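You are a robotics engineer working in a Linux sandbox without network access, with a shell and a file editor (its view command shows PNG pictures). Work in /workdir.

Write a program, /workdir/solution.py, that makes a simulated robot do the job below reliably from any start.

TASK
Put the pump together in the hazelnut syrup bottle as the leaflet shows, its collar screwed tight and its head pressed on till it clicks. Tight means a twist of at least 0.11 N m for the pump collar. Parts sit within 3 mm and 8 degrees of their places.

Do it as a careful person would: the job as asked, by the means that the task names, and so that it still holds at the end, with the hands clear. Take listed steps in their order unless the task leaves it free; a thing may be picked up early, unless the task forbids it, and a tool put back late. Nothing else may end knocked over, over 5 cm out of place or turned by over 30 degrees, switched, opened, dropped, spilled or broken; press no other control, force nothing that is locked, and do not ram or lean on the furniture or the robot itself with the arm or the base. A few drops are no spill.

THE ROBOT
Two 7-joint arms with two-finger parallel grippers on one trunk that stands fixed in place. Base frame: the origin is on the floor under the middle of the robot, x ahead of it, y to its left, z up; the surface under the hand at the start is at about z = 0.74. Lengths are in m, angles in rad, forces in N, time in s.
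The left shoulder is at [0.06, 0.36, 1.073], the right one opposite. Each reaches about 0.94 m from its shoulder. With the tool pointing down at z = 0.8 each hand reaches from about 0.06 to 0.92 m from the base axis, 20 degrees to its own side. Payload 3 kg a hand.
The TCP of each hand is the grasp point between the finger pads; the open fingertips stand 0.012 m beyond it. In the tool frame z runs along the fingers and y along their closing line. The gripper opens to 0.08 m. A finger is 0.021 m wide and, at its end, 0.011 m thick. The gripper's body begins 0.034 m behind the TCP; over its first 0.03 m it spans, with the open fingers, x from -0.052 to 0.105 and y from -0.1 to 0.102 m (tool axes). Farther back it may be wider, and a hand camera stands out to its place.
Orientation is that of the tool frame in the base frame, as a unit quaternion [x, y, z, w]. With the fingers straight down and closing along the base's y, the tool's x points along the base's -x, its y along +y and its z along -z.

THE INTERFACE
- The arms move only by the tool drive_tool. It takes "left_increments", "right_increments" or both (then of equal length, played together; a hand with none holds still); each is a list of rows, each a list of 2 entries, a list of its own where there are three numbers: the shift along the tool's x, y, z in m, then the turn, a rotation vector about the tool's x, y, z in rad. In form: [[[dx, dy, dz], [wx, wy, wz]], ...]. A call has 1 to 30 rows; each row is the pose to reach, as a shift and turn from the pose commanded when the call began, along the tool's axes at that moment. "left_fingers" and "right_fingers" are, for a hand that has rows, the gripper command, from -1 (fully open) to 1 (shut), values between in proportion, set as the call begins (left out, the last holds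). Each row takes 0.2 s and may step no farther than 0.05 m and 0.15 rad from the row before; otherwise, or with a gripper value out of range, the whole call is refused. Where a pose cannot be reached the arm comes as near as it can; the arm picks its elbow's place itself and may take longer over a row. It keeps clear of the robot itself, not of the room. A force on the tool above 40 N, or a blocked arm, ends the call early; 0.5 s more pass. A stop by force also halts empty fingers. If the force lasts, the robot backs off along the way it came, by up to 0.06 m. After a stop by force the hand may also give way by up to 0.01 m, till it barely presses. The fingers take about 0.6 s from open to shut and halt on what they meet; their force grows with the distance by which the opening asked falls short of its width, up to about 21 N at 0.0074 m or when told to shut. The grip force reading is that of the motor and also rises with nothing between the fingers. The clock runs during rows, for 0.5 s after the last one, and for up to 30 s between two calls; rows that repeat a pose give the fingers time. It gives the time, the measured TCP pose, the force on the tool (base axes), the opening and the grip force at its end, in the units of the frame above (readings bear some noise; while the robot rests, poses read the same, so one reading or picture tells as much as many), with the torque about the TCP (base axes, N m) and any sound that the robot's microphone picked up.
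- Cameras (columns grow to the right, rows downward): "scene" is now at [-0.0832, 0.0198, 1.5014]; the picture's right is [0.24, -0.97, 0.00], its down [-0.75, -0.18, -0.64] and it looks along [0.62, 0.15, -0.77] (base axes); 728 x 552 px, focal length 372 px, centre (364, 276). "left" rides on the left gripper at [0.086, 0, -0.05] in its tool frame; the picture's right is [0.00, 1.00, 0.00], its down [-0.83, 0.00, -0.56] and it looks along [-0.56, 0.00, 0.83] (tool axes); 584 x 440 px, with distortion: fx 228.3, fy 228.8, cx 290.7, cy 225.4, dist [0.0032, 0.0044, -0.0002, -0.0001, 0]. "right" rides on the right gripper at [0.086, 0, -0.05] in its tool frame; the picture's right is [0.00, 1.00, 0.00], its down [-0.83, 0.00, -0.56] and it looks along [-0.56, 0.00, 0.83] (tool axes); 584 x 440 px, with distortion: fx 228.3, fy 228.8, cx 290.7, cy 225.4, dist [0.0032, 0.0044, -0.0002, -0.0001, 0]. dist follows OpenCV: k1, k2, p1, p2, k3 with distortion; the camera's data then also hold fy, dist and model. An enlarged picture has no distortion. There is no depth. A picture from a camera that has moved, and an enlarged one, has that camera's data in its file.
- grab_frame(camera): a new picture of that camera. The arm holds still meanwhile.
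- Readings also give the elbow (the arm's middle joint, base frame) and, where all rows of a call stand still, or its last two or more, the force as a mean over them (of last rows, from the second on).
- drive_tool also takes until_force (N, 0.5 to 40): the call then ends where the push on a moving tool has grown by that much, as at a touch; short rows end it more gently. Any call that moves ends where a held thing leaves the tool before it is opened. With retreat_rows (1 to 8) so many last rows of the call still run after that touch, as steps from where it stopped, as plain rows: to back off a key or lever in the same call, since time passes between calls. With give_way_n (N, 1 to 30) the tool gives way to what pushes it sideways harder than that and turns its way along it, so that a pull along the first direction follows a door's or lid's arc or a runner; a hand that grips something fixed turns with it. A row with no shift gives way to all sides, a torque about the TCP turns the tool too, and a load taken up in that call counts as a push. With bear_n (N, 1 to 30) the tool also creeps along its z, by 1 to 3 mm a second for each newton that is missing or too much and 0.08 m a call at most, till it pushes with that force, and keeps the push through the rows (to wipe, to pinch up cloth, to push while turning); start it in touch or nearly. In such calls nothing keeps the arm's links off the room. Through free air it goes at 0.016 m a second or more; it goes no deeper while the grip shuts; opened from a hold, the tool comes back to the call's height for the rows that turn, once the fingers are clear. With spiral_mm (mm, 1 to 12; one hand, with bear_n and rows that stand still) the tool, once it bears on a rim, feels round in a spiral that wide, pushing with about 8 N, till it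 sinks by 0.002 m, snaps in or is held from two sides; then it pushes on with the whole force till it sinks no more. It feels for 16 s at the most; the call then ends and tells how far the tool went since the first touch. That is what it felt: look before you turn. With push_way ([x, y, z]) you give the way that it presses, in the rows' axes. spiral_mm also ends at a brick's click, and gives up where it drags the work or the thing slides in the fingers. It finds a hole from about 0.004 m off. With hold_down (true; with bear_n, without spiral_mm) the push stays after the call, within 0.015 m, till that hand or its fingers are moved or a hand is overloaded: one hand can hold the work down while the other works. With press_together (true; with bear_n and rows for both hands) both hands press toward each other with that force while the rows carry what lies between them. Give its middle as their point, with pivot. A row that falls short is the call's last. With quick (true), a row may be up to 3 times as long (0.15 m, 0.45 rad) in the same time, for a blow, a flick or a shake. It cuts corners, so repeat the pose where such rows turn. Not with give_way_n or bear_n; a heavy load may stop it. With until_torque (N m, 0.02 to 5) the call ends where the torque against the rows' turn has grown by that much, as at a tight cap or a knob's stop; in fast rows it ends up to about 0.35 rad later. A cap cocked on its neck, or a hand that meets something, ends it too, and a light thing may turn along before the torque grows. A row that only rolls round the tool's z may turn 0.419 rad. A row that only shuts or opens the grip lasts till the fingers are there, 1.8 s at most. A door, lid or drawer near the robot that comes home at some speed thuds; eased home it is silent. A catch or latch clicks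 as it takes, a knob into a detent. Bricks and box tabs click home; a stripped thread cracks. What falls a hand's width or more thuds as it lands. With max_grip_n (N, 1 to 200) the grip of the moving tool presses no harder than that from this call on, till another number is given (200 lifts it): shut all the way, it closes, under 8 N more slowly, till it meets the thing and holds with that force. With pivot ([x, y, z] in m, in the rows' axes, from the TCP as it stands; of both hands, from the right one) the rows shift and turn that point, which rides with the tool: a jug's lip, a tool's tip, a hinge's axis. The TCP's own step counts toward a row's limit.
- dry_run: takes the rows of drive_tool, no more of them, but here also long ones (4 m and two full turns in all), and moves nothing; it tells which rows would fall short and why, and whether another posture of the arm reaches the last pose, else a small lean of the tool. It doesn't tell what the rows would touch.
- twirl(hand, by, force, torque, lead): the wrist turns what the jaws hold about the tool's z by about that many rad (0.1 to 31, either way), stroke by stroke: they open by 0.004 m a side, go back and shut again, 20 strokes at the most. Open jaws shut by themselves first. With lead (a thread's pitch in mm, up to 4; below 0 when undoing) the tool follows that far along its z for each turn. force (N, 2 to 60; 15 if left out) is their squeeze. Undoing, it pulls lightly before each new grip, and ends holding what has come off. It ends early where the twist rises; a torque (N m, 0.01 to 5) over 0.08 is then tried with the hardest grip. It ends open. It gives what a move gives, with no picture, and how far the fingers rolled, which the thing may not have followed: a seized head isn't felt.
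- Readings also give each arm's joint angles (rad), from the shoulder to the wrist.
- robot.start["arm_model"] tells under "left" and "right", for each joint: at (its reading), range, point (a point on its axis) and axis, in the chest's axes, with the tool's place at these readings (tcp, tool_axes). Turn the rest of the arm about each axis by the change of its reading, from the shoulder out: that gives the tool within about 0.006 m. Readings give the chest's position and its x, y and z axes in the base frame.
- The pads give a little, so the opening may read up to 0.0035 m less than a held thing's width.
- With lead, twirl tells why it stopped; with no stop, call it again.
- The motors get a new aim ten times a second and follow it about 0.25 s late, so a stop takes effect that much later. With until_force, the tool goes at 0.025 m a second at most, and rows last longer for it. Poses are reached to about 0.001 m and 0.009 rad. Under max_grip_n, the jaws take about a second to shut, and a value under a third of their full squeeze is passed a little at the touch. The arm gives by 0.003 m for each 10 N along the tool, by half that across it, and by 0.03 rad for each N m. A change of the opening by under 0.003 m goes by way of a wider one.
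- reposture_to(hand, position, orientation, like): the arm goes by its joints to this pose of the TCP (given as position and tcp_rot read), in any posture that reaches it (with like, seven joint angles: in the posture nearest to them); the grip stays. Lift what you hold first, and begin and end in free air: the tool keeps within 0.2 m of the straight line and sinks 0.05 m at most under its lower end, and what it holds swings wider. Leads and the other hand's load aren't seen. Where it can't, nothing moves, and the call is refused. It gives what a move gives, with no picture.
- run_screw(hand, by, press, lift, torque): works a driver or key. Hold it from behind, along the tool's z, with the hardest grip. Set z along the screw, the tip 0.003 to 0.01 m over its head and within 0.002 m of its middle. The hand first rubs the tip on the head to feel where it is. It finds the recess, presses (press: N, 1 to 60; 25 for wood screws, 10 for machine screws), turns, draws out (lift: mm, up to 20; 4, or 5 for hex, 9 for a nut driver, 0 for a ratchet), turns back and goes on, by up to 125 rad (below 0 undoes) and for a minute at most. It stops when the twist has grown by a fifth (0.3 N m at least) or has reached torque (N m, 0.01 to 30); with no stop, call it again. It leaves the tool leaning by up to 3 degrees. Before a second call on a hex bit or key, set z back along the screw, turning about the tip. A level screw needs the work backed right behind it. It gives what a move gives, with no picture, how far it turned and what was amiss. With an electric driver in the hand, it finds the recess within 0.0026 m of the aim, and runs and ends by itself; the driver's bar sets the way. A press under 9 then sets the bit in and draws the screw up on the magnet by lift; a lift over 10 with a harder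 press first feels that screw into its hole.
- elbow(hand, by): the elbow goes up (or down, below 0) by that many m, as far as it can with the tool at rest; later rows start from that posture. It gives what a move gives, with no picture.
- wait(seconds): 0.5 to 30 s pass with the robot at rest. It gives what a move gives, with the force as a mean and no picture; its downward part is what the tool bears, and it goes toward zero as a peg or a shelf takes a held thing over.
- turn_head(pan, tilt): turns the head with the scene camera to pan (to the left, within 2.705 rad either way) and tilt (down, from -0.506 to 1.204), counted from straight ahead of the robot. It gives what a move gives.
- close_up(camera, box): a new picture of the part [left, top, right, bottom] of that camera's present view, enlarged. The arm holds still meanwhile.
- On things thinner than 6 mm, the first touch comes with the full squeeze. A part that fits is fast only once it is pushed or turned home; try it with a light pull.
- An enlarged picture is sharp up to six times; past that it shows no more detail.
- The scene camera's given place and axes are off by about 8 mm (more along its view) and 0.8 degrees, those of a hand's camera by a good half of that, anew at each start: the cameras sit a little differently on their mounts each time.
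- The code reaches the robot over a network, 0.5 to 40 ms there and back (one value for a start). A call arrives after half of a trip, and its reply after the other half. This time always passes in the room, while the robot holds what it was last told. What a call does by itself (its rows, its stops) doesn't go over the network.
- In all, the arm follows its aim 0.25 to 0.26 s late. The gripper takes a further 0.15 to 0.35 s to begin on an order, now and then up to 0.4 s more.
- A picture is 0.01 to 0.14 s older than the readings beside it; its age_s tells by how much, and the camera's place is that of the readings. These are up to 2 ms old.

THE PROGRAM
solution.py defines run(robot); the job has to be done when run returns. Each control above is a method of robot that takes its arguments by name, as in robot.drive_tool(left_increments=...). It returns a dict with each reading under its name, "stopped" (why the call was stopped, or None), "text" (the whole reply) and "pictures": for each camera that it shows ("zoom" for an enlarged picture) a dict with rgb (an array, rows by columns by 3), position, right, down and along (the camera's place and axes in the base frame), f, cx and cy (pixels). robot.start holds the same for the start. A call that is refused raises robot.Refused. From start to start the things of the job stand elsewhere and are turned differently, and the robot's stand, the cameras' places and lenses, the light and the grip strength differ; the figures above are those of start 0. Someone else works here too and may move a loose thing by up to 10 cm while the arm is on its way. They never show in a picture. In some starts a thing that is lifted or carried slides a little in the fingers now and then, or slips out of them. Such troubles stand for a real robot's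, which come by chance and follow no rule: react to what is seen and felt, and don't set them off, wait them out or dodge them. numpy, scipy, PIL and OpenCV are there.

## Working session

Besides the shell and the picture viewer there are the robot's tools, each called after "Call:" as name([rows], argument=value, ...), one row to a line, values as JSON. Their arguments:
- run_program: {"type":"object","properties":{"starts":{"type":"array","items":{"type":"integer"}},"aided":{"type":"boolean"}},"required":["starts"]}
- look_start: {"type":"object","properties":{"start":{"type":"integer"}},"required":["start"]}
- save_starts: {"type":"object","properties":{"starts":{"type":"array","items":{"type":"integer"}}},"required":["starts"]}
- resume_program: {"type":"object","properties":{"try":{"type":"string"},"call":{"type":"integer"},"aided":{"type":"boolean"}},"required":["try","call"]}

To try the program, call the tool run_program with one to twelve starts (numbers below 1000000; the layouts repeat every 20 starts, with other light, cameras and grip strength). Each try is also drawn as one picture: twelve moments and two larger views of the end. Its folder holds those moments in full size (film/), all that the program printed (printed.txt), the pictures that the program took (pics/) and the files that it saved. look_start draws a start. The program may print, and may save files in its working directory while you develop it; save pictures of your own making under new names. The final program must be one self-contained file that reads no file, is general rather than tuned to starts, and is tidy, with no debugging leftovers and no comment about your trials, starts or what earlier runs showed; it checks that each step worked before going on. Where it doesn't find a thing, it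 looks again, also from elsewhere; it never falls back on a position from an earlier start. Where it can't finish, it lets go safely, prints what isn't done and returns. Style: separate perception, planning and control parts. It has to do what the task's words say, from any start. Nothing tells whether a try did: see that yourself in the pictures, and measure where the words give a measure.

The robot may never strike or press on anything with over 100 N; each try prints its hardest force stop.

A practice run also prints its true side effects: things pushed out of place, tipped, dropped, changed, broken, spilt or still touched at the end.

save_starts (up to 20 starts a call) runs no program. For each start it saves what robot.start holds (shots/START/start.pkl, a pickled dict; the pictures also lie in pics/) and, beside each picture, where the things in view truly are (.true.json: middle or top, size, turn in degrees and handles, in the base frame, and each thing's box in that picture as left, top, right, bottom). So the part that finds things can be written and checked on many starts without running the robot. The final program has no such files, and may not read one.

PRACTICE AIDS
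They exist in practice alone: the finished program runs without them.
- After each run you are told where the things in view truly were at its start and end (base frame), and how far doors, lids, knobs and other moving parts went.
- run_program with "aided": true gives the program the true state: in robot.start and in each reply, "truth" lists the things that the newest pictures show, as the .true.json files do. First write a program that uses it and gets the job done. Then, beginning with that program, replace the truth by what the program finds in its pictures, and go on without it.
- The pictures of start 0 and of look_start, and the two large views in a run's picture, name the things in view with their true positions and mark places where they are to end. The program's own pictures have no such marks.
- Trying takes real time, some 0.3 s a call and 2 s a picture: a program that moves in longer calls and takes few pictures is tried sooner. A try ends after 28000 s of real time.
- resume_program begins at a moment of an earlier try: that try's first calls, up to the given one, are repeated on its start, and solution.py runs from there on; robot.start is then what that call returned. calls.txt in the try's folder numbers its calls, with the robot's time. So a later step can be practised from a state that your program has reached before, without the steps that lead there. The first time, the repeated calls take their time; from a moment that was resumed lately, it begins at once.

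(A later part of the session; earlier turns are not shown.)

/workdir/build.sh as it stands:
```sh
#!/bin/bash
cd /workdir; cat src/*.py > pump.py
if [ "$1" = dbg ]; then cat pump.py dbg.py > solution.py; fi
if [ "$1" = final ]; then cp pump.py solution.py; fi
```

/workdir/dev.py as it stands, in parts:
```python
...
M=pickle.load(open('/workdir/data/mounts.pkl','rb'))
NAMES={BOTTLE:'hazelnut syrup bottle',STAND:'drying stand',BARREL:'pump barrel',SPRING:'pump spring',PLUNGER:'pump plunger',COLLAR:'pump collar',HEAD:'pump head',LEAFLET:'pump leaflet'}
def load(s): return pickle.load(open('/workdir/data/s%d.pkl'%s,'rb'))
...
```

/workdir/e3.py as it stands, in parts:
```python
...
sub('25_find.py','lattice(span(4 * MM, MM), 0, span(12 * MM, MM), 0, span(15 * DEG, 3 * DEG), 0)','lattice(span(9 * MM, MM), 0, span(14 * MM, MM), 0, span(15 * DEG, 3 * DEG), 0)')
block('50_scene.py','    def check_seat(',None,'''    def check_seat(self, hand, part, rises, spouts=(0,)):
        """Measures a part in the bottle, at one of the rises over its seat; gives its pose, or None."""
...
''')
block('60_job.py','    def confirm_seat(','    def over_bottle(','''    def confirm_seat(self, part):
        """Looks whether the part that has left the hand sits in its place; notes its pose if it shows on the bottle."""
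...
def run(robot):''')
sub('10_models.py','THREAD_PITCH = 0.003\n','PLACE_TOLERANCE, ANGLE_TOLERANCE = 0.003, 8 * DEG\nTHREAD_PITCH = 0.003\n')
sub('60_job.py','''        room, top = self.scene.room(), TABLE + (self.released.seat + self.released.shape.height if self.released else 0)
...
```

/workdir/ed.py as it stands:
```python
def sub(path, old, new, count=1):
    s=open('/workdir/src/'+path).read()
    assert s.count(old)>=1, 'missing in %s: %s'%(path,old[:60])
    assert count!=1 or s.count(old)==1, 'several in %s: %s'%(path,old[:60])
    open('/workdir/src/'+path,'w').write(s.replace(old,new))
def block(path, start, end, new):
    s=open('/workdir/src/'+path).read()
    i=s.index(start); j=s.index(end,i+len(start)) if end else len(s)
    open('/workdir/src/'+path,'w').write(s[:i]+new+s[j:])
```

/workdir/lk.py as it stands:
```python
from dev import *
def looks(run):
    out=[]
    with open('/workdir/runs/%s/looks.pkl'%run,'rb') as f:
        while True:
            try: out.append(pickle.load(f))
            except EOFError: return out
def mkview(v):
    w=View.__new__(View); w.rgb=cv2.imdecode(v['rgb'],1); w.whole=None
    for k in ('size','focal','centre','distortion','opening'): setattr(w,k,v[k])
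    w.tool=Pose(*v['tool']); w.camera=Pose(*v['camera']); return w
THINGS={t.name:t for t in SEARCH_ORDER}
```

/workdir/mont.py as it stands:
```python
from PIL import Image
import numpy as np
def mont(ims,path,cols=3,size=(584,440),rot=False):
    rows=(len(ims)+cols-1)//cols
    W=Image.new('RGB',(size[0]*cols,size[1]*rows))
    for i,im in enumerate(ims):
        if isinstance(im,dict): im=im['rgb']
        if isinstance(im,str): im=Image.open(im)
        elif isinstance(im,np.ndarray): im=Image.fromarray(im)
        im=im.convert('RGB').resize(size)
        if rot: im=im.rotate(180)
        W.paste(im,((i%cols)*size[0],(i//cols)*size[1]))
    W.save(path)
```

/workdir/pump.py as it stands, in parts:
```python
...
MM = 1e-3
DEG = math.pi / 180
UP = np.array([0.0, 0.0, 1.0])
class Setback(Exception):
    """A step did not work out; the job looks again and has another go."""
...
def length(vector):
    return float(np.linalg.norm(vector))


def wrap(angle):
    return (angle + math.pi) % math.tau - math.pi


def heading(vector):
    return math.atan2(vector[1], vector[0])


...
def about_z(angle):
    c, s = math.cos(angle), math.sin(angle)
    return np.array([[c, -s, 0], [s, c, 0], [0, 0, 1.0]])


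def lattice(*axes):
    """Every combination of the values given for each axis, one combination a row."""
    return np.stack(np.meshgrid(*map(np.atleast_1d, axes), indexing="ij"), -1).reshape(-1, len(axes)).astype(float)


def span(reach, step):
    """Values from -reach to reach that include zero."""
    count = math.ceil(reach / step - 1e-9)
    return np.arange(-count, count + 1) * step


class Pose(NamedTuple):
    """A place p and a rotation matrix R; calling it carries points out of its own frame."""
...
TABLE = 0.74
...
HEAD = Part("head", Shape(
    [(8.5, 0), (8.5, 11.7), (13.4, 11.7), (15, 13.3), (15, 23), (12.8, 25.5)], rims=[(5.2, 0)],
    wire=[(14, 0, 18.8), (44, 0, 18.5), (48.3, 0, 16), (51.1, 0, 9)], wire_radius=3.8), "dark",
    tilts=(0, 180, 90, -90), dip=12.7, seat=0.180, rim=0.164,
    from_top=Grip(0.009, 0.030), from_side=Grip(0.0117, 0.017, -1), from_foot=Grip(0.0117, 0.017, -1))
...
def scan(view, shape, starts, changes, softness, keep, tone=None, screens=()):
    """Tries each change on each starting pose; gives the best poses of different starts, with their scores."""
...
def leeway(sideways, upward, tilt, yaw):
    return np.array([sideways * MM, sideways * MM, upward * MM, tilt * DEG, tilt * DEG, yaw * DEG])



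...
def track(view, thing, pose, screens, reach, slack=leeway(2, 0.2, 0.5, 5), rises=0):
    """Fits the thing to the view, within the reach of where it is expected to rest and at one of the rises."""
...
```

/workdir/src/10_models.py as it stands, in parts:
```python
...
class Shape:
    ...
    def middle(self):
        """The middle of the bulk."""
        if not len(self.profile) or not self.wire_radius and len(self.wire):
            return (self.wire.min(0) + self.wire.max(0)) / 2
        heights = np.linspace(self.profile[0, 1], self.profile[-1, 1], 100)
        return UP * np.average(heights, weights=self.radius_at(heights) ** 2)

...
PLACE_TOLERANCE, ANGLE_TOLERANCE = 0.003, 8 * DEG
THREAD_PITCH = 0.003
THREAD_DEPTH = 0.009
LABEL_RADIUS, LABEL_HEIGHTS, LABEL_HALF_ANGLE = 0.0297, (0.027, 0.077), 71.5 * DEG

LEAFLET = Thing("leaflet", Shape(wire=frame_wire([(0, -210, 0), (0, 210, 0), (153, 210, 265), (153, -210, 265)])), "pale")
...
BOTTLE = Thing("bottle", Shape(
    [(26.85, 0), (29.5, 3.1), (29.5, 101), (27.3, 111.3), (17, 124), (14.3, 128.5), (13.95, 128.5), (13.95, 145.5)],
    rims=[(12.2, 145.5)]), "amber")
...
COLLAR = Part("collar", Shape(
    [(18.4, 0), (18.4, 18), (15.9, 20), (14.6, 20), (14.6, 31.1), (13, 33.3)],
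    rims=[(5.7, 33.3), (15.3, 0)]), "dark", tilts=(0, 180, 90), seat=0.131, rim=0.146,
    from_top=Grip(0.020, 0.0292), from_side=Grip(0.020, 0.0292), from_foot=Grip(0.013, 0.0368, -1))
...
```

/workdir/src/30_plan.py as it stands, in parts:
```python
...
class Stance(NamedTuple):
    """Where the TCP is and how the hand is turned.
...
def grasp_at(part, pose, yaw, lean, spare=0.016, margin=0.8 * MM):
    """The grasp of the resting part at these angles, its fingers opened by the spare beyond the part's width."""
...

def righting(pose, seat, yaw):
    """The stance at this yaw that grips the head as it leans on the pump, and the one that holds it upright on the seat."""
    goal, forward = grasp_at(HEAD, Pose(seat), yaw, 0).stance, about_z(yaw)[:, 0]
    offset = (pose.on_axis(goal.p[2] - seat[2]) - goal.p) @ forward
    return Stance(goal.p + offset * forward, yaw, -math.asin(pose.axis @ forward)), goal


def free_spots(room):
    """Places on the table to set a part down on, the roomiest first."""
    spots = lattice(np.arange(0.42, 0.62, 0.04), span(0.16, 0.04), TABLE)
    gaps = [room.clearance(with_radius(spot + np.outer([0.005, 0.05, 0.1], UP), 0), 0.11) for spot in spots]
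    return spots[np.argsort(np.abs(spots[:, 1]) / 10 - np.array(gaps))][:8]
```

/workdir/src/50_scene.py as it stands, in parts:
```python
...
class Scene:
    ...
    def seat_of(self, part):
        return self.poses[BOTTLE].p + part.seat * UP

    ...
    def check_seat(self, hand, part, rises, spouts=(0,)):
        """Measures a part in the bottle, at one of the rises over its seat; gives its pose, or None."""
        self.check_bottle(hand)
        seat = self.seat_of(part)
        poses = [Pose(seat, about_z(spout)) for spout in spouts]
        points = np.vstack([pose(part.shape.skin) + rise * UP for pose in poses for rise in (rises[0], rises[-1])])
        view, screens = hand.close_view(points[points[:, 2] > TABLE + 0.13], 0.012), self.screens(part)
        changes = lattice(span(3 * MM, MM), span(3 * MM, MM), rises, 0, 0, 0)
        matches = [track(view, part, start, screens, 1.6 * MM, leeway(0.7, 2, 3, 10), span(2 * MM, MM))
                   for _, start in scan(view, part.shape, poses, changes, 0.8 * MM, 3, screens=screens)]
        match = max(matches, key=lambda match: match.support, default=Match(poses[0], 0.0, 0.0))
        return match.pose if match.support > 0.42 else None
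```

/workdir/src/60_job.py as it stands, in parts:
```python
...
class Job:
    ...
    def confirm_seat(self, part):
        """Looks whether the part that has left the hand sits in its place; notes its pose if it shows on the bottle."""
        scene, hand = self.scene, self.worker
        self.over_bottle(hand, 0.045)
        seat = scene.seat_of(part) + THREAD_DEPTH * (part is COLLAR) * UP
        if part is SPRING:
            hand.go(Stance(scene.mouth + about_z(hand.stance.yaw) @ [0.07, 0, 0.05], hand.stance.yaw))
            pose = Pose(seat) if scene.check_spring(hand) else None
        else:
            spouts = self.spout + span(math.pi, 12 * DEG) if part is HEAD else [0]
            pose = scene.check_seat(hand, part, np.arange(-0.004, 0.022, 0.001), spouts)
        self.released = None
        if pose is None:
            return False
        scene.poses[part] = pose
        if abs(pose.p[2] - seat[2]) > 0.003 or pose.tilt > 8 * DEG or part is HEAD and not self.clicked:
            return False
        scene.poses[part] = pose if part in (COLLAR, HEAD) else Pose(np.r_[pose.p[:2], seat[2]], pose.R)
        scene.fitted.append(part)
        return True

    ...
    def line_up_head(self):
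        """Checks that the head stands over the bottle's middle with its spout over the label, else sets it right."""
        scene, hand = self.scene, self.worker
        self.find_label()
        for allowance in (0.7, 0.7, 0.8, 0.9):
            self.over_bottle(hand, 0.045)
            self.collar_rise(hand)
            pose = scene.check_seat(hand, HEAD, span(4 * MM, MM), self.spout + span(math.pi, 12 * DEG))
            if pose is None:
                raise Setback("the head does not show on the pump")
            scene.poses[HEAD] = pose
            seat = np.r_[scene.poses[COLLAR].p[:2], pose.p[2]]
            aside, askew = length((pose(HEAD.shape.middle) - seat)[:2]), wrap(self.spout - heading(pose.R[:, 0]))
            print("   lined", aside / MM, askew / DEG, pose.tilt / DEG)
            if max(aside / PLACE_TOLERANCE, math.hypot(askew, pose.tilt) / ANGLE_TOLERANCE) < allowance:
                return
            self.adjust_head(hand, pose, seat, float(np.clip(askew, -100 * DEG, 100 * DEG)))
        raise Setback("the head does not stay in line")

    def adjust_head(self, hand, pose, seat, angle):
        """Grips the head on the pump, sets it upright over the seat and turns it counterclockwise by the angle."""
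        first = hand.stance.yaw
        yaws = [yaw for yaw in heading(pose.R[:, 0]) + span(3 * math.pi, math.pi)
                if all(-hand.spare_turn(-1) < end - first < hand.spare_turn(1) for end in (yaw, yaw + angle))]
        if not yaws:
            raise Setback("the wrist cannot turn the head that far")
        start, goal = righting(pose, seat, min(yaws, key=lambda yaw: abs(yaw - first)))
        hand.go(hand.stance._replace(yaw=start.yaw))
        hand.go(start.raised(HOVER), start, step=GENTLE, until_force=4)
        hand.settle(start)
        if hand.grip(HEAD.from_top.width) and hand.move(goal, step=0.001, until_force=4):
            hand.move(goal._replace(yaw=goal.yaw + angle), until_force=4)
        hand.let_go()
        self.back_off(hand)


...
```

View /workdir/runs/028_start61/film.png

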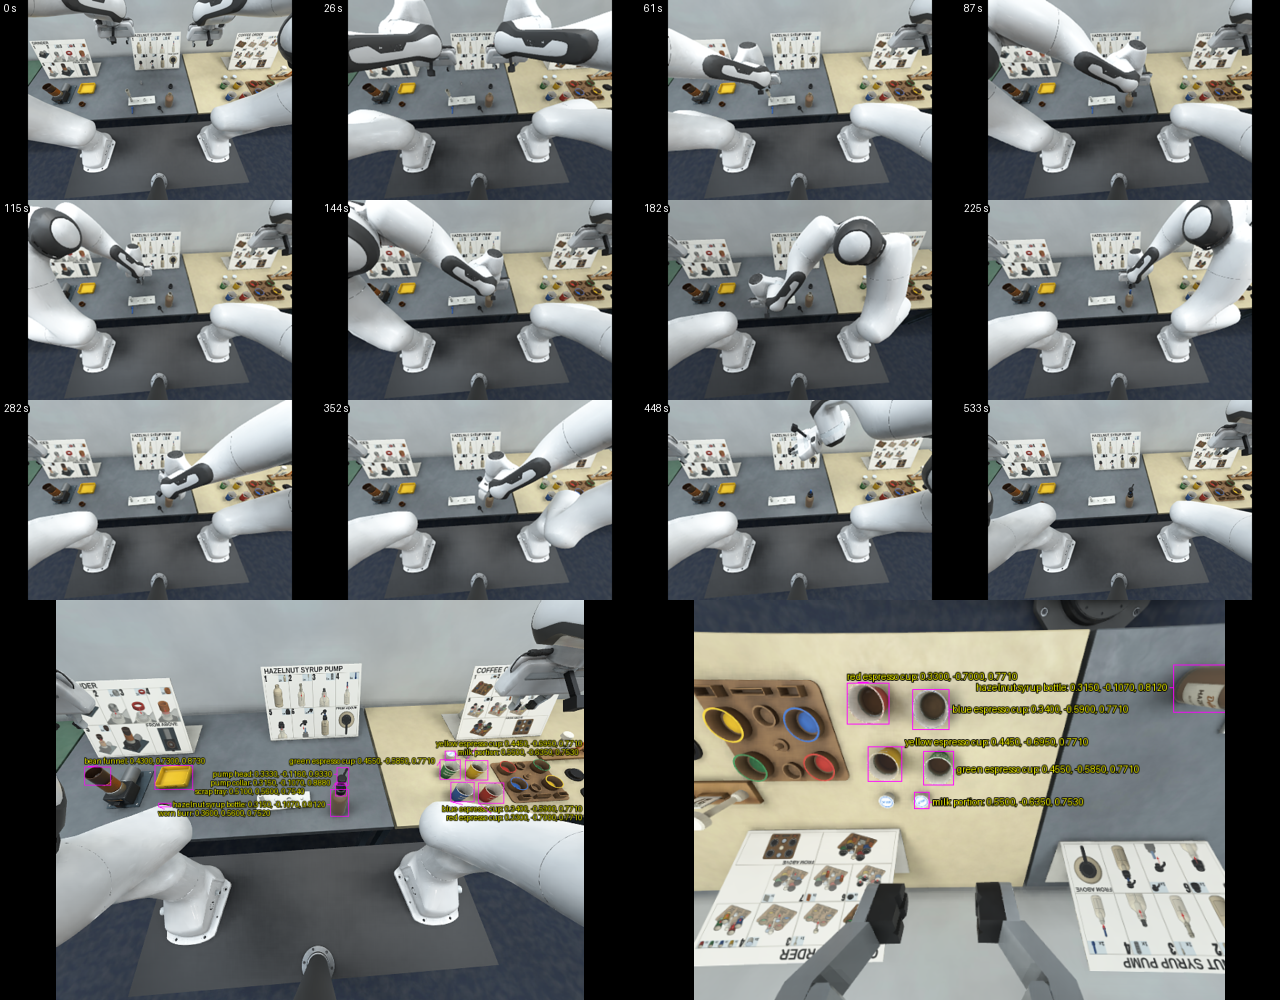

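```bash
cd /workdir; grep -n -A28 'find_label' runs/028_start61/printed.txt | sed -n 1,60p | cut -c1-190; echo ======; tail -n 62 runs/028_start77/printed.txt | cut -c1-190
```

```text
98:  [293 t=380 real=752] find_label []
99-    [298] track bottle su 0.93 vi 0.55 moved [ 0.45  0.39 -0.08] err [-0.1  0.1  0.7] tilt 0.1/0 true [0.315, -0.107, 0.812] yaw 61.0 collar [[0.315, -0.107, 0.888], 120.0]
100-   label None
101-    [300] track bottle su 0.84 vi 0.55 moved [-0.06 -0.23 -0.08] err [-0.1 -0.1  0.7] tilt 0.1/0 true [0.315, -0.107, 0.812] yaw 61.0 collar [[0.315, -0.107, 0.888], 120.0]
102-   label None
103-    [302] track bottle su 0.76 vi 0.55 moved [ 0.4  -0.04 -0.08] err [-0.  -0.3  0.7] tilt 0.1/0 true [0.315, -0.107, 0.812] yaw 61.0 collar [[0.315, -0.107, 0.888], 120.0]
104-   label -28.499999999999957
105-    [304] track bottle su 0.86 vi 0.54 moved [-0.42 -0.1  -0.08] err [ 0.1 -0.1  0.7] tilt 0.1/0 true [0.315, -0.107, 0.812] yaw 61.0 collar [[0.315, -0.107, 0.888], 120.0]
106-   label None
107-    [306] track bottle su 0.77 vi 0.55 moved [ 0.03 -0.02 -0.07] err [-0.4  0.   0.7] tilt 0.0/0 true [0.315, -0.107, 0.812] yaw 61.0 collar [[0.315, -0.107, 0.888], 120.0]
108-   label -29.499999999999996
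109-Done: find the label
110-  <state 306>
111-  [306 t=398 real=779] grasp ['head', 'right', '']
112-     -> right p [290.27 -32.12 768.86] yaw -60 lean 15 open 33 margin 1
113-      [308] reposture [-0.126, -0.696, -0.346, 2.471, -0.229, 1.346, -0.34] [0.255, -0.679, 0.286, 2.627, 0.195, 1.18, 0.405]
114-Could not press on the head yet: the right hand has no way to its goal
115-  <state 308>
116-  [308 t=403 real=784] recover []
117-    [319] track drying stand su 0.89 vi 1.00 moved [-0.93  0.15  0.45] err [-0.5 -0.5  6.1] tilt 1.5/0 true [0.364, 0.102, 0.773]
118-    [320] track bottle su 0.80 vi 0.55 moved [-0.34 -0.95 -0.07] err [-0.3 -0.9  0.7] tilt 0.3/0 true [0.315, -0.107, 0.812] yaw 61.0 collar [[0.315, -0.107, 0.888], 120.0]
119-    [321] track head su 0.54 vi 1.00 moved [-0.45  0.09  0.02] err [-0.4 -0.7 -0.4] tilt 179.7/180 true [0.274, -0.042, 0.753] dyaw -178.7
120-    [322] track head su 0.69 vi 1.00 moved [-0.29 -0.18 -0.08] err [-0.6 -0.3 -0.6] tilt 179.2/180 true [0.274, -0.042, 0.753] dyaw 179.4
121-  <state 322>
122-  [322 t=413 real=806] grasp ['head', 'right', '']
123-     -> right p [290.26 -32.13 770.17] yaw -45 lean 30 open 33 margin 1
124-    [328] track head su 0.75 vi 0.89 moved [ 0.17 -0.12 -0.09] err [ 0.1 -0.3 -0.5] tilt 179.5/180 true [0.274, -0.042, 0.753] dyaw 179.7
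125-    [331] track head su 0.44 vi 1.00 moved [-0.35  0.26 -0.06] err [ 0.6 -0.5 -0.6] tilt 179.2/180 true [0.274, -0.042, 0.753] dyaw -177.8
126-  [342 t=443 real=841] hand_over ['right']
--
145:  [386 t=510 real=949] find_label []
146-    [389] track bottle su 0.81 vi 0.55 moved [-1.04  0.64 -0.06] err [-1.4 -1.3  0.7] tilt 0.2/0 true [0.315, -0.107, 0.812] yaw 61.0 collar [[0.315, -0.107, 0.888], 120.0]
147-   label -27.500000000000018
148-    [391] track bottle su 0.84 vi 0.54 moved [ 1.11 -1.41 -0.05] err [-0.2 -1.5  0.7] tilt 0.1/0 true [0.315, -0.107, 0.812] yaw 61.0 collar [[0.315, -0.107, 0.888], 120.0]
149-   label -29.499999999999996
150-    [393] track bottle su 0.83 vi 0.54 moved [ 0.04  0.05 -0.02] err [-0.2 -1.6  0.7] tilt 0.1/0 true [0.315, -0.107, 0.812] yaw 61.0 collar [[0.315, -0.107, 0.888], 120.0]
151-    [394] track collar su 0.89 vi 0.81 moved [-0.   -0.55  1.21] err [ 0.2 -1.8 -0.1] tilt 0.4/0 true [0.315, -0.107, 0.888]
152-    [395] track bottle su 0.83 vi 0.54 moved [ 0.07 -0.05 -0.03] err [-0.3 -1.6  0.7] tilt 0.1/0 true [0.315, -0.107, 0.812] yaw 61.0 collar [[0.315, -0.107, 0.888], 120.0]
153-    [396] track head su 0.86 vi 1.00 moved [ 0.   -0.66  0.16] err [ 1.4 -1.2  0.1] tilt 1.3/1 true [0.333, -0.116, 0.933] dyaw -0.3
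154-    [396] track head su 0.69 vi 1.00 moved [ 0.03 -0.6   0.47] err [ 0.4 -0.6 -0.1] tilt 0.7/1 true [0.333, -0.116, 0.933] dyaw -2.9
155-    [396] track head su 0.84 vi 1.00 moved [-0.03 -0.54 -0.  ] err [ 1.5 -1.2 -0. ] tilt 1.4/1 true [0.333, -0.116, 0.933] dyaw -0.4
156-   lined 1.2466526405586724 -0.17403952721679042 1.3022876979159734
157-Done: line up the spout
158-  [396 t=521 real=970] finish []
159-The pump is put together.
160-.                                                                                                                                                                                         
======
    [314] track bottle su 0.88 vi 0.55 moved [-0.3  -0.6  -0.06] err [-0.5  0.4  0.7] tilt 0.1/0 true [0.489, -0.125, 0.812] yaw -17.0 collar [[0.489, -0.125, 0.887], -5.0]
    [315] track collar su 0.83 vi 0.90 moved [-1.67 -0.78  2.41] err [-0.1  0.5  1.1] tilt 0.3/0 true [0.489, -0.125, 0.887]
Done: screw the collar tight
  [315 t=403 real=780] find_label []
    [320] track bottle su 0.89 vi 0.54 moved [-0.25  0.11 -0.06] err [-0.9  0.4  0.7] tilt 0.1/0 true [0.489, -0.125, 0.812] yaw -17.0 collar [[0.489, -0.125, 0.887], -5.0]
   label -107.49999999999997
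    [322] track bottle su 0.83 vi 0.54 moved [-0.12 -0.25 -0.06] err [-0.7  0.6  0.7] tilt 0.1/0 true [0.489, -0.125, 0.812] yaw -17.0 collar [[0.489, -0.125, 0.887], -5.0]
   label -108.49999999999997
Done: find the label
  <state 322>
  [322 t=410 real=791] grasp ['head', 'right', '']
     -> left p [477.23 -47.92 764.04] yaw -82 lean 15 open 46 margin 1
    [328] track head su 0.85 vi 1.00 moved [-0.24  1.31 -0.24] err [-1.3 -0.7 -0.6] tilt 0.0/0 true [0.47, -0.03, 0.753] dyaw -0.3
    [331] track head su 0.83 vi 1.00 moved [ 0.53 -1.77 -0.14] err [ 0.5 -0.5 -0.7] tilt 0.3/0 true [0.47, -0.03, 0.753] dyaw -0.3
  [342 t=446 real=836] insert ['left']
    [345] hold head su 0.69 vi 0.86 moved [ 1.11  0.05 -1.89] pitch 1.0 w 28.4 err [-1.3  0.2  1.3] tilt 0.9/1 true [0.484, -0.142, 0.978] dyaw -0.3
    [346] track bottle su 0.78 vi 0.55 moved [ 1.    0.13 -0.06] err [0.2 0.1 0.7] tilt 0.1/0 true [0.489, -0.125, 0.812] yaw -17.0 collar [[0.489, -0.125, 0.887], -5.0]
    [347] track collar su 0.87 vi 0.76 moved [-0.24  0.26 -0.12] err [0.7 0.2 0.9] tilt 0.2/0 true [0.489, -0.125, 0.887]
    [347] track plunger su 0.92 vi 0.44 moved [-0.11 -2.72  0.16] err [0.2 0.1 0.4] tilt 3.7/0 true [0.489, -0.125, 0.906]
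   press 0.005 0.006655174458555901 [0.1 1.  5.6]
   press 0.0035 0.005457008371360539 [ 0.5 -0.5  9.4]
      [357] ['heard: snap']
   press 0.002 0.0013557728489923537 [-0.8  0.2  8.5]
  [361 t=470 real=880] confirm_seat ['head']
    [365] track bottle su 0.78 vi 0.54 moved [ 0.03 -0.08 -0.07] err [0.1 0.1 0.7] tilt 0.2/0 true [0.489, -0.125, 0.812] yaw -17.0 collar [[0.489, -0.125, 0.887], -5.0]
    [366] track head su 0.77 vi 1.00 moved [-0.2   0.71 -0.44] err [ 1.6  1.  -1.3] tilt 1.8/3 true [0.483, -0.144, 0.933] dyaw 0.5
    [366] track head su 0.64 vi 1.00 moved [-0.22 -0.56  0.71] err [ 2.5 -2.  -1. ] tilt 1.2/3 true [0.483, -0.144, 0.933] dyaw 9.7
    [366] track head su 0.66 vi 1.00 moved [-0.2  -0.46  0.7 ] err [ 0.8  5.4 -1.2] tilt 1.6/3 true [0.483, -0.144, 0.933] dyaw -12.9
Done: press on the head
  <state 366>
  [366 t=474 real=888] find_label []
    [369] track bottle su 0.75 vi 0.55 moved [-1.2   0.57 -0.07] err [-1.2  0.3  0.7] tilt 0.1/0 true [0.489, -0.125, 0.812] yaw -17.0 collar [[0.489, -0.125, 0.887], -5.0]
   label -107.49999999999997
    [372] track bottle su 0.78 vi 0.55 moved [1.75 0.64 0.  ] err [-0.3 -1.5  0.8] tilt 0.0/0 true [0.489, -0.125, 0.812] yaw -17.0 collar [[0.489, -0.125, 0.887], -5.0]
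   label -107.50000000000003
    [374] track bottle su 0.80 vi 0.55 moved [-0.02  0.11 -0.01] err [-0.3 -1.6  0.7] tilt 0.1/0 true [0.489, -0.125, 0.812] yaw -17.0 collar [[0.489, -0.125, 0.887], -5.0]
    [375] track collar su 0.82 vi 0.82 moved [ 2.1  -0.71  3.11] err [ 0.7 -1.5  0.8] tilt 0.2/0 true [0.489, -0.125, 0.887]
    [376] track bottle su 0.82 vi 0.55 moved [ 0.06 -0.02 -0.01] err [-0.3 -1.6  0.7] tilt 0.0/0 true [0.489, -0.125, 0.812] yaw -17.0 collar [[0.489, -0.125, 0.887], -5.0]
    [377] track head su 0.63 vi 1.00 moved [1.42 0.33 1.9 ] err [ 2.1 -1.1 -0.5] tilt 3.1/3 true [0.483, -0.144, 0.933] dyaw -1.6
    [377] track head su 0.55 vi 1.00 moved [ 0.01 -0.38 -0.08] err [ 6.6 -0.9 -0.4] tilt 0.7/3 true [0.483, -0.144, 0.933] dyaw -12.3
    [377] track head su 0.69 vi 1.00 moved [ 0.95 -0.17  0.14] err [ 1.8 -0.8 -0.7] tilt 3.2/3 true [0.483, -0.144, 0.933] dyaw 1.8
   lined 2.1070160161041027 -1.2652797956032416 3.191942035221639
  [377 t=487 real=908] adjust_head ['left', '', '', '']
    [394] track bottle su 0.92 vi 0.55 moved [-1.34  0.6  -0.04] err [-1.8 -1.2  0.7] tilt 0.0/0 true [0.489, -0.125, 0.812] yaw -17.0 collar [[0.489, -0.125, 0.887], -5.0]
    [395] track collar su 0.87 vi 0.83 moved [0.69 1.28 2.37] err [-1.  -1.2  1. ] tilt 0.2/0 true [0.489, -0.125, 0.887]
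    [396] track bottle su 0.93 vi 0.55 moved [-0.01  0.02 -0.04] err [-1.8 -1.2  0.7] tilt 0.0/0 true [0.489, -0.125, 0.812] yaw -17.0 collar [[0.489, -0.125, 0.887], -5.0]
    [397] track head su 0.85 vi 1.00 moved [1.06 0.96 1.16] err [ 0.2 -1.3 -0.9] tilt 2.4/2 true [0.482, -0.144, 0.933] dyaw -0.2
    [397] track head su 0.85 vi 1.00 moved [1.06 0.96 1.16] err [ 0.2 -1.3 -0.9] tilt 2.4/2 true [0.482, -0.144, 0.933] dyaw -0.2
    [397] track head su 0.62 vi 1.00 moved [1.07 0.97 1.17] err [-0.   2.3 -0.8] tilt 2.5/2 true [0.482, -0.144, 0.933] dyaw 10.4
   lined 2.1111506220131746 1.6669077829983983 2.444747326411503
  [397 t=507 real=941] adjust_head ['left', '', '', '']
    [411] track bottle su 0.93 vi 0.55 moved [-0.14  0.18 -0.03] err [-1.9 -1.4  0.7] tilt 0.0/0 true [0.489, -0.125, 0.812] yaw -17.0 collar [[0.489, -0.125, 0.887], -5.0]
    [412] track collar su 0.84 vi 0.84 moved [0.7  1.3  2.47] err [-1.2 -1.4  1.1] tilt 0.2/0 true [0.489, -0.125, 0.887]
    [413] track bottle su 0.93 vi 0.55 moved [ 0.   -0.01 -0.03] err [-1.9 -1.4  0.7] tilt 0.0/0 true [0.489, -0.125, 0.812] yaw -17.0 collar [[0.489, -0.125, 0.887], -5.0]
    [414] track head su 0.89 vi 1.00 moved [0.26 0.55 1.22] err [ 0.5 -1.5 -0.5] tilt 1.5/1 true [0.483, -0.143, 0.933] dyaw -0.3
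    [414] track head su 0.65 vi 1.00 moved [1.27 1.64 2.25] err [ 0.1  2.3 -0.4] tilt 1.7/1 true [0.483, -0.143, 0.933] dyaw 10.9
    [414] track head su 0.67 vi 1.00 moved [0.28 0.57 0.19] err [-25.4  17.    0.4] tilt 1.6/1 true [0.483, -0.143, 0.933] dyaw 108.9
   lined 1.2499223336170628 -0.15327260527141537 1.5311051866468424
Done: line up the spout
  [414 t=524 real=970] finish []
The pump is put together.
.                                                                                                                                                                                             
```

```bash
cd /workdir; cat dev.py ed.py | head -70; ls runs | tail -20; cat > t29.py <<'EOF'
from lk import *
import sys,glob,os
# re-run the head's seat fit with and without the coupled tilt
def seatfit(view, seat, spout, screens, coupled, L=0.055):
    poses=[Pose(seat, about_z(s)) for s in spout+span(math.pi,12*DEG)]
    changes=lattice(span(4*MM,MM),span(4*MM,MM),span(4*MM,MM),0,0,0)
    if coupled: changes[:,3:]=np.cross(UP,changes[:,:3])/L
    ms=[track(view,HEAD,st,screens,1.6*MM,leeway(0.7,2,3,10),span(2*MM,MM)) for _,st in scan(view,HEAD.shape,poses,changes,0.8*MM,3,screens=screens)]
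    return max(ms,key=lambda m:m.support)
for run in sys.argv[1:]:
    seen=set()
    for kind,n,v,args,T in looks(run):
        if kind!='track' or args[0]!='head' or n in seen or args[1][0][2]<0.9: continue
        seen.add(n)
        t=T.get('pump head'); b=T.get('hazelnut syrup bottle')
        if not t or not b: continue
        view=mkview(v); screens=[(THINGS[k].shape,Pose(*p)) for k,p in args[2]]
        col=[Pose(*p) for k,p in args[2] if k=='collar'][0]
        seat=np.r_[col.p[:2],TABLE+HEAD.seat]; spout=b['yaw']*DEG-math.pi/2
        out=''
        for c in (0,1):
            m=seatfit(view,seat,spout,screens,c); p=m.pose
            out+=' | su %.2f tilt %.1f dir %4.0f off %s dyaw %.1f'%(m.support,p.tilt/DEG,heading(p.axis)/DEG,((p(HEAD.shape.middle)-seat)[:2]*1000).round(1),wrap(heading(p.R[:,0])-t['yaw']*DEG+math.pi/2)/DEG)
        print(run,n,'true tilt',t['tilt'],out)
EOF
python3 t29.py $(ls runs | grep -E '^02[5-7]') 028_start77 028_start65 023_start52 023_start56
```

```text
import pickle,glob,json,sys,time
from pump import *
from PIL import Image
from mont import mont
np.set_printoptions(precision=4,suppress=True,linewidth=200)
CAM_P=np.array([0.0863,0,-0.0507]); CAM_R=np.column_stack([[0,1,0],unit([-0.8269,0,-0.5623]),unit([-0.5623,0,0.8269])])
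NOM=Pose(CAM_P,CAM_R)
def campose(pic):
    U,_,V=np.linalg.svd(np.column_stack([pic['right'],pic['down'],pic['along']])); return Pose(np.array(pic['position'],float),U@V)
def view_of(pic,mount,opening=0.08,whole=None): return View(pic,campose(pic)@NOM.inverse(),mount,opening,whole)
def truth_pose(t):
    n=t['name']; yaw=t['yaw']*DEG-math.pi/2; c=np.array(t['centre'],float)
    if t['tilt']>20: return None
    if 'head' in n: c=c-0.0195*np.array([math.cos(yaw),math.sin(yaw),0])
    c[2]=t['foot_top_z'][0]; return Pose(c,about_z(yaw))
def overlay(view,items,k=2,crop=None,im=None):
    im=cv2.resize(view.rgb,None,fx=k,fy=k,interpolation=cv2.INTER_CUBIC)
    allp=[]
    for it in items:
        shape,pose=it[:2]; P=view.project(outline(view,shape,pose,0.7*MM,it[2] if len(it)>2 else ())[0]); allp.append(P)
        for u,v in (P+0.5)*k-0.5:
            if abs(u)<1e4 and abs(v)<1e4: cv2.circle(im,(int(round(u)),int(round(v))),1 if k>2 else 0,(255,255,0),-1)
    if crop and allp and len(np.vstack(allp)):
        P=np.vstack(allp)*k; c=(P.min(0)+P.max(0))/2; h=max(np.ptp(P,axis=0).max()*crop/2,30)
        im=cv2.getRectSubPix(im,(int(2*h),int(2*h)),tuple(map(float,c)))
    return im

M=pickle.load(open('/workdir/data/mounts.pkl','rb'))
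NAMES={BOTTLE:'hazelnut syrup bottle',STAND:'drying stand',BARREL:'pump barrel',SPRING:'pump spring',PLUNGER:'pump plunger',COLLAR:'pump collar',HEAD:'pump head',LEAFLET:'pump leaflet'}
def load(s): return pickle.load(open('/workdir/data/s%d.pkl'%s,'rb'))
def true_pose(thing,T):
    t=T[NAMES[thing]]; c=np.array(t['centre'],float); yaw=t['yaw']*DEG; z=t['foot_top_z'][0]
    if thing is LEAFLET: return Pose(c,about_z(yaw))
    if thing is STAND: R=about_z(yaw); return Pose(np.r_[c[:2],z]-R[:,0]*0.078,R)
    if t['tilt']<20: return truth_pose(t)
    if t['tilt']>160:
        R=about_z(yaw+math.pi/2)@turn([math.pi,0,0]); return Pose(np.r_[c[:2],t['foot_top_z'][1]]-(0.0195*R[:,0] if thing is HEAD else 0),R)
    return Pose(c,np.eye(3)*np.nan)
def sub(path, old, new, count=1):
    s=open('/workdir/src/'+path).read()
    assert s.count(old)>=1, 'missing in %s: %s'%(path,old[:60])
    assert count!=1 or s.count(old)==1, 'several in %s: %s'%(path,old[:60])
    open('/workdir/src/'+path,'w').write(s.replace(old,new))
def block(path, start, end, new):
    s=open('/workdir/src/'+path).read()
    i=s.index(start); j=s.index(end,i+len(start)) if end else len(s)
    open('/workdir/src/'+path,'w').write(s[:i]+new+s[j:])
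023_start42
023_start45
023_start49
023_start52
023_start53
023_start54
023_start55
023_start56
023_start58
023_start59
024_start43
025_start54
026_start56
027_start56
028_start61
028_start65
028_start67
028_start69
028_start74
028_start77Traceback (most recent call last):
  File "/workdir/t29.py", line 12, in <module>
    for kind,n,v,args,T in looks(run):
                           ~~~~~^^^^^
  File "/workdir/lk.py", line 4, in looks
    with open('/workdir/runs/%s/looks.pkl'%run,'rb') as f:
         ~~~~^^^^^^^^^^^^^^^^^^^^^^^^^^^^^^^^^^^^^^^
FileNotFoundError: [Errno 2] No such file or directory: '/workdir/runs/025_start54/looks.pkl'
```

```bash
cd /workdir; python3 t29.py 026_start56 027_start56 028_start77 028_start65 023_start52 023_start56
```

```text
Traceback (most recent call last):
  File "/workdir/t29.py", line 12, in <module>
    for kind,n,v,args,T in looks(run):
                           ~~~~~^^^^^
  File "/workdir/lk.py", line 4, in looks
    with open('/workdir/runs/%s/looks.pkl'%run,'rb') as f:
         ~~~~^^^^^^^^^^^^^^^^^^^^^^^^^^^^^^^^^^^^^^^
FileNotFoundError: [Errno 2] No such file or directory: '/workdir/runs/026_start56/looks.pkl'
```

```bash
cd /workdir; ls runs/027_start56 | head; python3 t29.py 027_start56 028_start77 028_start65 023_start52 023_start56
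```

```text
calls.txt
dbg_0311_stand.jpg
dbg_0312_bottle.jpg
dbg_0313_head.jpg
dbg_0319_stand.jpg
dbg_0320_head.jpg
dbg_0323_head.jpg
dbg_0336_hold.jpg
dbg_0337_bottle.jpg
dbg_0338_collar.jpg
027_start56 361 true tilt 1  | su 0.86 tilt 2.0 dir   17 off [ 1.3 -0.1] dyaw 0.1 | su 0.86 tilt 2.1 dir   14 off [ 1.3 -0.1] dyaw 0.1
027_start56 372 true tilt 1  | su 0.81 tilt 2.1 dir  144 off [-0.9 -0. ] dyaw -0.3 | su 0.82 tilt 2.0 dir  145 off [-0.8 -0.1] dyaw -0.4
027_start56 390 true tilt 6  | su 0.65 tilt 1.0 dir   85 off [0.9 3.8] dyaw -1.0 | su 0.62 tilt 3.3 dir   92 off [1.3 3.7] dyaw -1.0
027_start56 410 true tilt 7  | su 0.65 tilt 2.4 dir   45 off [-0.5  3.6] dyaw -1.2 | su 0.68 tilt 2.8 dir   87 off [-0.2  3.7] dyaw -1.3
027_start56 430 true tilt 2  | su 0.75 tilt 1.8 dir  -73 off [-0.5  0.3] dyaw -1.1 | su 0.85 tilt 5.9 dir   17 off [-0.2  0.4] dyaw -0.9
027_start56 448 true tilt 2  | su 0.85 tilt 2.1 dir   39 off [0.  0.4] dyaw 0.2 | su 0.92 tilt 2.9 dir   32 off [0.1 0.4] dyaw 0.2
027_start56 465 true tilt 2  | su 0.87 tilt 2.2 dir  -17 off [ 0.2 -0.1] dyaw -0.5 | su 0.87 tilt 2.3 dir  -15 off [ 0.2 -0. ] dyaw -0.5
027_start56 482 true tilt 2  | su 0.91 tilt 0.6 dir  -85 off [0.3 0.5] dyaw -0.4 | su 0.93 tilt 0.6 dir  -53 off [0.4 0.6] dyaw -0.4
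027_start56 499 true tilt 3  | su 0.92 tilt 4.1 dir   49 off [1.  0.5] dyaw -0.2 | su 0.91 tilt 4.2 dir   47 off [0.9 0.5] dyaw -0.2
027_start56 519 true tilt 2  | su 0.91 tilt 3.2 dir   20 off [ 0.8 -0. ] dyaw -0.1 | su 0.91 tilt 3.4 dir   19 off [ 0.8 -0. ] dyaw -0.1
027_start56 536 true tilt 4  | su 0.88 tilt 3.4 dir   81 off [-1.   2.7] dyaw -0.1 | su 0.88 tilt 3.8 dir   85 off [-1.   2.5] dyaw -0.1
027_start56 556 true tilt 1  | su 0.86 tilt 1.8 dir  -11 off [-0.   0.5] dyaw -0.1 | su 0.91 tilt 2.8 dir    2 off [0.1 0.5] dyaw -0.1
027_start56 573 true tilt 8  | su 0.92 tilt 7.9 dir   21 off [3.5 2.4] dyaw -0.2 | su 0.93 tilt 8.3 dir   21 off [3.4 2.4] dyaw -0.2
027_start56 593 true tilt 2  | su 0.86 tilt 2.1 dir  -23 off [1.1 0.2] dyaw -0.5 | su 0.87 tilt 2.3 dir  -21 off [1.1 0.2] dyaw -0.5
028_start77 366 true tilt 3  | su 0.77 tilt 1.9 dir -106 off [-0.4  0.9] dyaw 0.6 | su 0.79 tilt 1.8 dir -111 off [-0.4  0.8] dyaw 0.5
028_start77 377 true tilt 3  | su 0.65 tilt 1.7 dir  -36 off [-4.   0.2] dyaw 2.5 | su 0.65 tilt 4.3 dir -156 off [-1.9 -0.6] dyaw -0.8
028_start77 397 true tilt 2  | su 0.85 tilt 2.5 dir -135 off [-1.1 -1.9] dyaw -0.2 | su 0.85 tilt 2.7 dir -133 off [-1.1 -1.8] dyaw -0.2
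028_start77 414 true tilt 1  | su 0.89 tilt 1.4 dir -154 off [-0.8 -0.9] dyaw -0.4 | su 0.89 tilt 1.7 dir -149 off [-0.8 -0.9] dyaw -0.3
028_start65 338 true tilt 3  | su 0.89 tilt 2.6 dir  -42 off [ 0.7 -1. ] dyaw -0.4 | su 0.89 tilt 2.8 dir  -42 off [ 0.7 -1. ] dyaw -0.4
028_start65 348 true tilt 3  | su 0.87 tilt 2.7 dir   10 off [ 1.8 -0.1] dyaw -1.5 | su 0.85 tilt 3.1 dir    9 off [ 1.8 -0.1] dyaw -1.4
023_start52 336 true tilt 1  | su 0.89 tilt 0.8 dir  139 off [-0.3 -0.3] dyaw 0.1 | su 0.88 tilt 0.7 dir  156 off [-0.3 -0.3] dyaw 0.1
023_start52 346 true tilt 1  | su 0.84 tilt 1.2 dir -166 off [-0.8  0.1] dyaw -1.6 | su 0.91 tilt 2.3 dir -177 off [-0.8  0.1] dyaw -1.4
023_start52 366 true tilt 3  | su 0.85 tilt 3.4 dir -141 off [-1.5 -2.5] dyaw 0.5 | su 0.87 tilt 4.4 dir -113 off [-1.2 -2.5] dyaw -1.5
023_start52 386 true tilt 4  | su 0.85 tilt 3.6 dir -137 off [-2.2 -1.6] dyaw -1.8 | su 0.86 tilt 4.5 dir -143 off [-1.9 -1.6] dyaw -2.1
023_start56 343 true tilt 3  | su 0.89 tilt 4.3 dir   51 off [2.1 1.9] dyaw 0.4 | su 0.91 tilt 4.5 dir   51 off [2.  1.9] dyaw 0.4
023_start56 354 true tilt 3  | su 0.68 tilt 1.8 dir   80 off [-0.5  2.4] dyaw 1.1 | su 0.80 tilt 3.1 dir  102 off [0.5 1.9] dyaw -0.4
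023_start56 376 true tilt 8  | su 0.95 tilt 7.9 dir   71 off [1.4 4.8] dyaw 0.5 | su 0.96 tilt 8.2 dir   72 off [1.4 4.7] dyaw 0.6
023_start56 397 true tilt 8  | su 0.84 tilt 6.6 dir   76 off [-0.5  3.9] dyaw -0.9 | su 0.85 tilt 6.9 dir   71 off [0.  3.7] dyaw -0.3
023_start56 430 true tilt 8  | su 0.66 tilt 3.7 dir   95 off [0.5 4.5] dyaw -1.9 | su 0.81 tilt 9.3 dir   66 off [1.8 4.2] dyaw 0.9
023_start56 452 true tilt 8  | su 0.77 tilt 7.0 dir   80 off [1.  3.8] dyaw -1.9 | su 0.79 tilt 6.8 dir   64 off [1.6 3.4] dyaw -0.5
023_start56 474 true tilt 7  | su 0.73 tilt 6.5 dir   58 off [1.9 1.9] dyaw -0.7 | su 0.70 tilt 4.2 dir   67 off [0.9 2.3] dyaw -1.5
```

```bash
cd /workdir; sed -i 's/L=0.055/L=0.035/; s/for c in (0,1):/for c in (1,):/' t29.py; python3 t29.py 027_start56 028_start77 028_start65 023_start52 023_start56
```

```text
027_start56 361 true tilt 1  | su 0.86 tilt 2.1 dir   12 off [ 1.3 -0.1] dyaw 0.1
027_start56 372 true tilt 1  | su 0.81 tilt 2.1 dir  146 off [-1.  0.] dyaw -0.4
027_start56 390 true tilt 6  | su 0.74 tilt 11.1 dir   53 off [0.6 2.9] dyaw 0.8
027_start56 410 true tilt 7  | su 0.66 tilt 3.3 dir   64 off [-0.4  3.6] dyaw -1.2
027_start56 430 true tilt 2  | su 0.82 tilt 5.8 dir   22 off [0.  0.4] dyaw -0.8
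027_start56 448 true tilt 2  | su 0.93 tilt 3.2 dir   32 off [0.1 0.4] dyaw 0.1
027_start56 465 true tilt 2  | su 0.87 tilt 2.3 dir  -15 off [ 0.2 -0. ] dyaw -0.5
027_start56 482 true tilt 2  | su 0.92 tilt 0.5 dir  -62 off [0.3 0.6] dyaw -0.4
027_start56 499 true tilt 3  | su 0.91 tilt 4.2 dir   47 off [0.9 0.5] dyaw -0.2
027_start56 519 true tilt 2  | su 0.94 tilt 3.4 dir   19 off [ 0.8 -0. ] dyaw -0.1
027_start56 536 true tilt 4  | su 0.87 tilt 3.8 dir   85 off [-1.   2.5] dyaw -0.1
027_start56 556 true tilt 1  | su 0.94 tilt 3.2 dir    3 off [0.2 0.6] dyaw -0.1
027_start56 573 true tilt 8  | su 0.94 tilt 8.6 dir   21 off [3.2 2.3] dyaw -0.3
027_start56 593 true tilt 2  | su 0.93 tilt 2.9 dir  -11 off [1.3 0.2] dyaw -0.6
028_start77 366 true tilt 3  | su 0.78 tilt 1.9 dir -112 off [-0.4  0.8] dyaw 0.5
028_start77 377 true tilt 3  | su 0.65 tilt 4.4 dir -157 off [-1.9 -0.6] dyaw -0.8
028_start77 397 true tilt 2  | su 0.86 tilt 2.8 dir -135 off [-1.1 -1.8] dyaw -0.1
028_start77 414 true tilt 1  | su 0.89 tilt 1.8 dir -148 off [-0.8 -0.9] dyaw -0.3
028_start65 338 true tilt 3  | su 0.89 tilt 2.8 dir  -42 off [ 0.7 -1. ] dyaw -0.4
028_start65 348 true tilt 3  | su 0.86 tilt 3.2 dir    8 off [ 1.9 -0.1] dyaw -1.4
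023_start52 336 true tilt 1  | su 0.89 tilt 0.8 dir  141 off [-0.3 -0.3] dyaw 0.1
023_start52 346 true tilt 1  | su 0.91 tilt 2.1 dir -178 off [-0.9  0.1] dyaw -1.4
023_start52 366 true tilt 3  | su 0.86 tilt 4.6 dir -117 off [-1.2 -2.5] dyaw -1.4
023_start52 386 true tilt 4  | su 0.89 tilt 5.4 dir -151 off [-2.  -1.6] dyaw -1.9
023_start56 343 true tilt 3  | su 0.91 tilt 4.6 dir   51 off [2.  1.9] dyaw 0.4
023_start56 354 true tilt 3  | su 0.79 tilt 3.2 dir  102 off [0.4 1.9] dyaw -0.4
023_start56 376 true tilt 8  | su 0.95 tilt 8.2 dir   71 off [1.4 4.6] dyaw 0.7
023_start56 397 true tilt 8  | su 0.85 tilt 6.9 dir   70 off [0.  3.7] dyaw -0.3
023_start56 430 true tilt 8  | su 0.81 tilt 8.7 dir   73 off [2.2 3.9] dyaw -0.1
023_start56 452 true tilt 8  | su 0.75 tilt 7.1 dir   64 off [1.6 3.4] dyaw -0.3
023_start56 474 true tilt 7  | su 0.76 tilt 7.2 dir   56 off [1.5 2.7] dyaw 0.2
```

```bash
cd /workdir; cat > e4.py <<'EOF'
from ed import *
sub('10_models.py', "THREAD_DEPTH = 0.009\n", "THREAD_DEPTH = 0.009\nSWAY_RADIUS = 0.035  # The pump rocks about the collar's bore, this far below the head's middle.\n")
sub('50_scene.py', """        seat = self.seat_of(part)
        poses = [Pose(seat""", """        seat = np.r_[self.poses[COLLAR if part is HEAD else BOTTLE].p[:2], TABLE + part.seat]
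        poses = [Pose(seat""")
sub('50_scene.py', """        changes = lattice(span(3 * MM, MM), span(3 * MM, MM), rises, 0, 0, 0)
""", """        changes = lattice(span(4 * MM, MM), span(4 * MM, MM), rises, 0, 0, 0)
        if part is HEAD:
            changes[:, 3:] = np.cross(UP, changes[:, :3]) / SWAY_RADIUS
""")
block('30_plan.py', 'def righting', 'def free_spots', '''def righting(aside, seat, yaw):
    """The stances at this yaw that grip the head where it leans so far aside, and that hold it upright on the seat."""
    goal, forward = grasp_at(HEAD, Pose(seat), yaw, 0).stance, about_z(yaw)[:, 0]
    return Stance(goal.p + (aside @ forward) * forward, yaw, -(aside @ forward) / SWAY_RADIUS), goal


''')
block('60_job.py', '            scene.poses[HEAD] = pose\n', '        raise Setback("the head does not stay', '''            scene.poses[HEAD] = pose
            seat = np.r_[scene.poses[COLLAR].p[:2], pose.p[2]]
            aside, spout = (pose(HEAD.shape.middle) - seat) * [1, 1, 0], heading(pose.R[:, 0])
            askew, lean = wrap(self.spout - spout), length(aside) / SWAY_RADIUS
            print("   lined", aside / MM, askew / DEG, pose.tilt / DEG)
            if max(length(aside) / PLACE_TOLERANCE, math.hypot(askew, lean) / ANGLE_TOLERANCE) < allowance:
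                return
            self.adjust_head(hand, seat, aside, spout, float(np.clip(askew, -100 * DEG, 100 * DEG)))
''')
sub('60_job.py', 'def adjust_head(self, hand, pose, seat, angle):', 'def adjust_head(self, hand, seat, aside, spout, angle):')
sub('60_job.py', 'yaws = [yaw for yaw in heading(pose.R[:, 0]) + span', 'yaws = [yaw for yaw in spout + span')
sub('60_job.py', 'righting(pose, seat, min', 'righting(aside, seat, min')
sub('60_job.py', 'pose.tilt > 8 * DEG', 'pose.tilt > 13 * DEG')
EOF
python3 e4.py; ./build.sh dbg; grep -l -E 'thud|left the tool|leaves|does not show in the fingers' runs/*/printed.txt; grep -h -E 'stopped:' runs/0[12]*/printed.txt | sed 's/.*stopped://' | cut -c1-70 | sed 's/[0-9.]\+/N/g' | sort | uniq -c | sort -rn | head -20
```

```text
runs/022_start48/printed.txt
     74  stopped in row N (left hand): the torque grew by the amount asked; th
     68  stopped in row N (right hand): the force on the tool changed by as mu
     60  stopped in row N (left hand): the force on the tool changed by as muc
     38  stopped in row N (right hand): the torque grew by the amount asked; t
     16  stopped in row N (left hand): the arm was blocked (forearm on somethi
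     11  stopped in row N (right hand): the torque grew by the amount asked; 
      5  stopped in row N (left hand): the torque grew by the amount asked; t
      2  stopped in row N (left hand): the held thing left the tool; the comma
      2  stopped in row N (left hand): the held thing left the tool; the comm
      1  stopped in row N (right hand): the force on the tool passed its limit
      1  stopped (right hand): the force on the tool passed its limit at N N 
```

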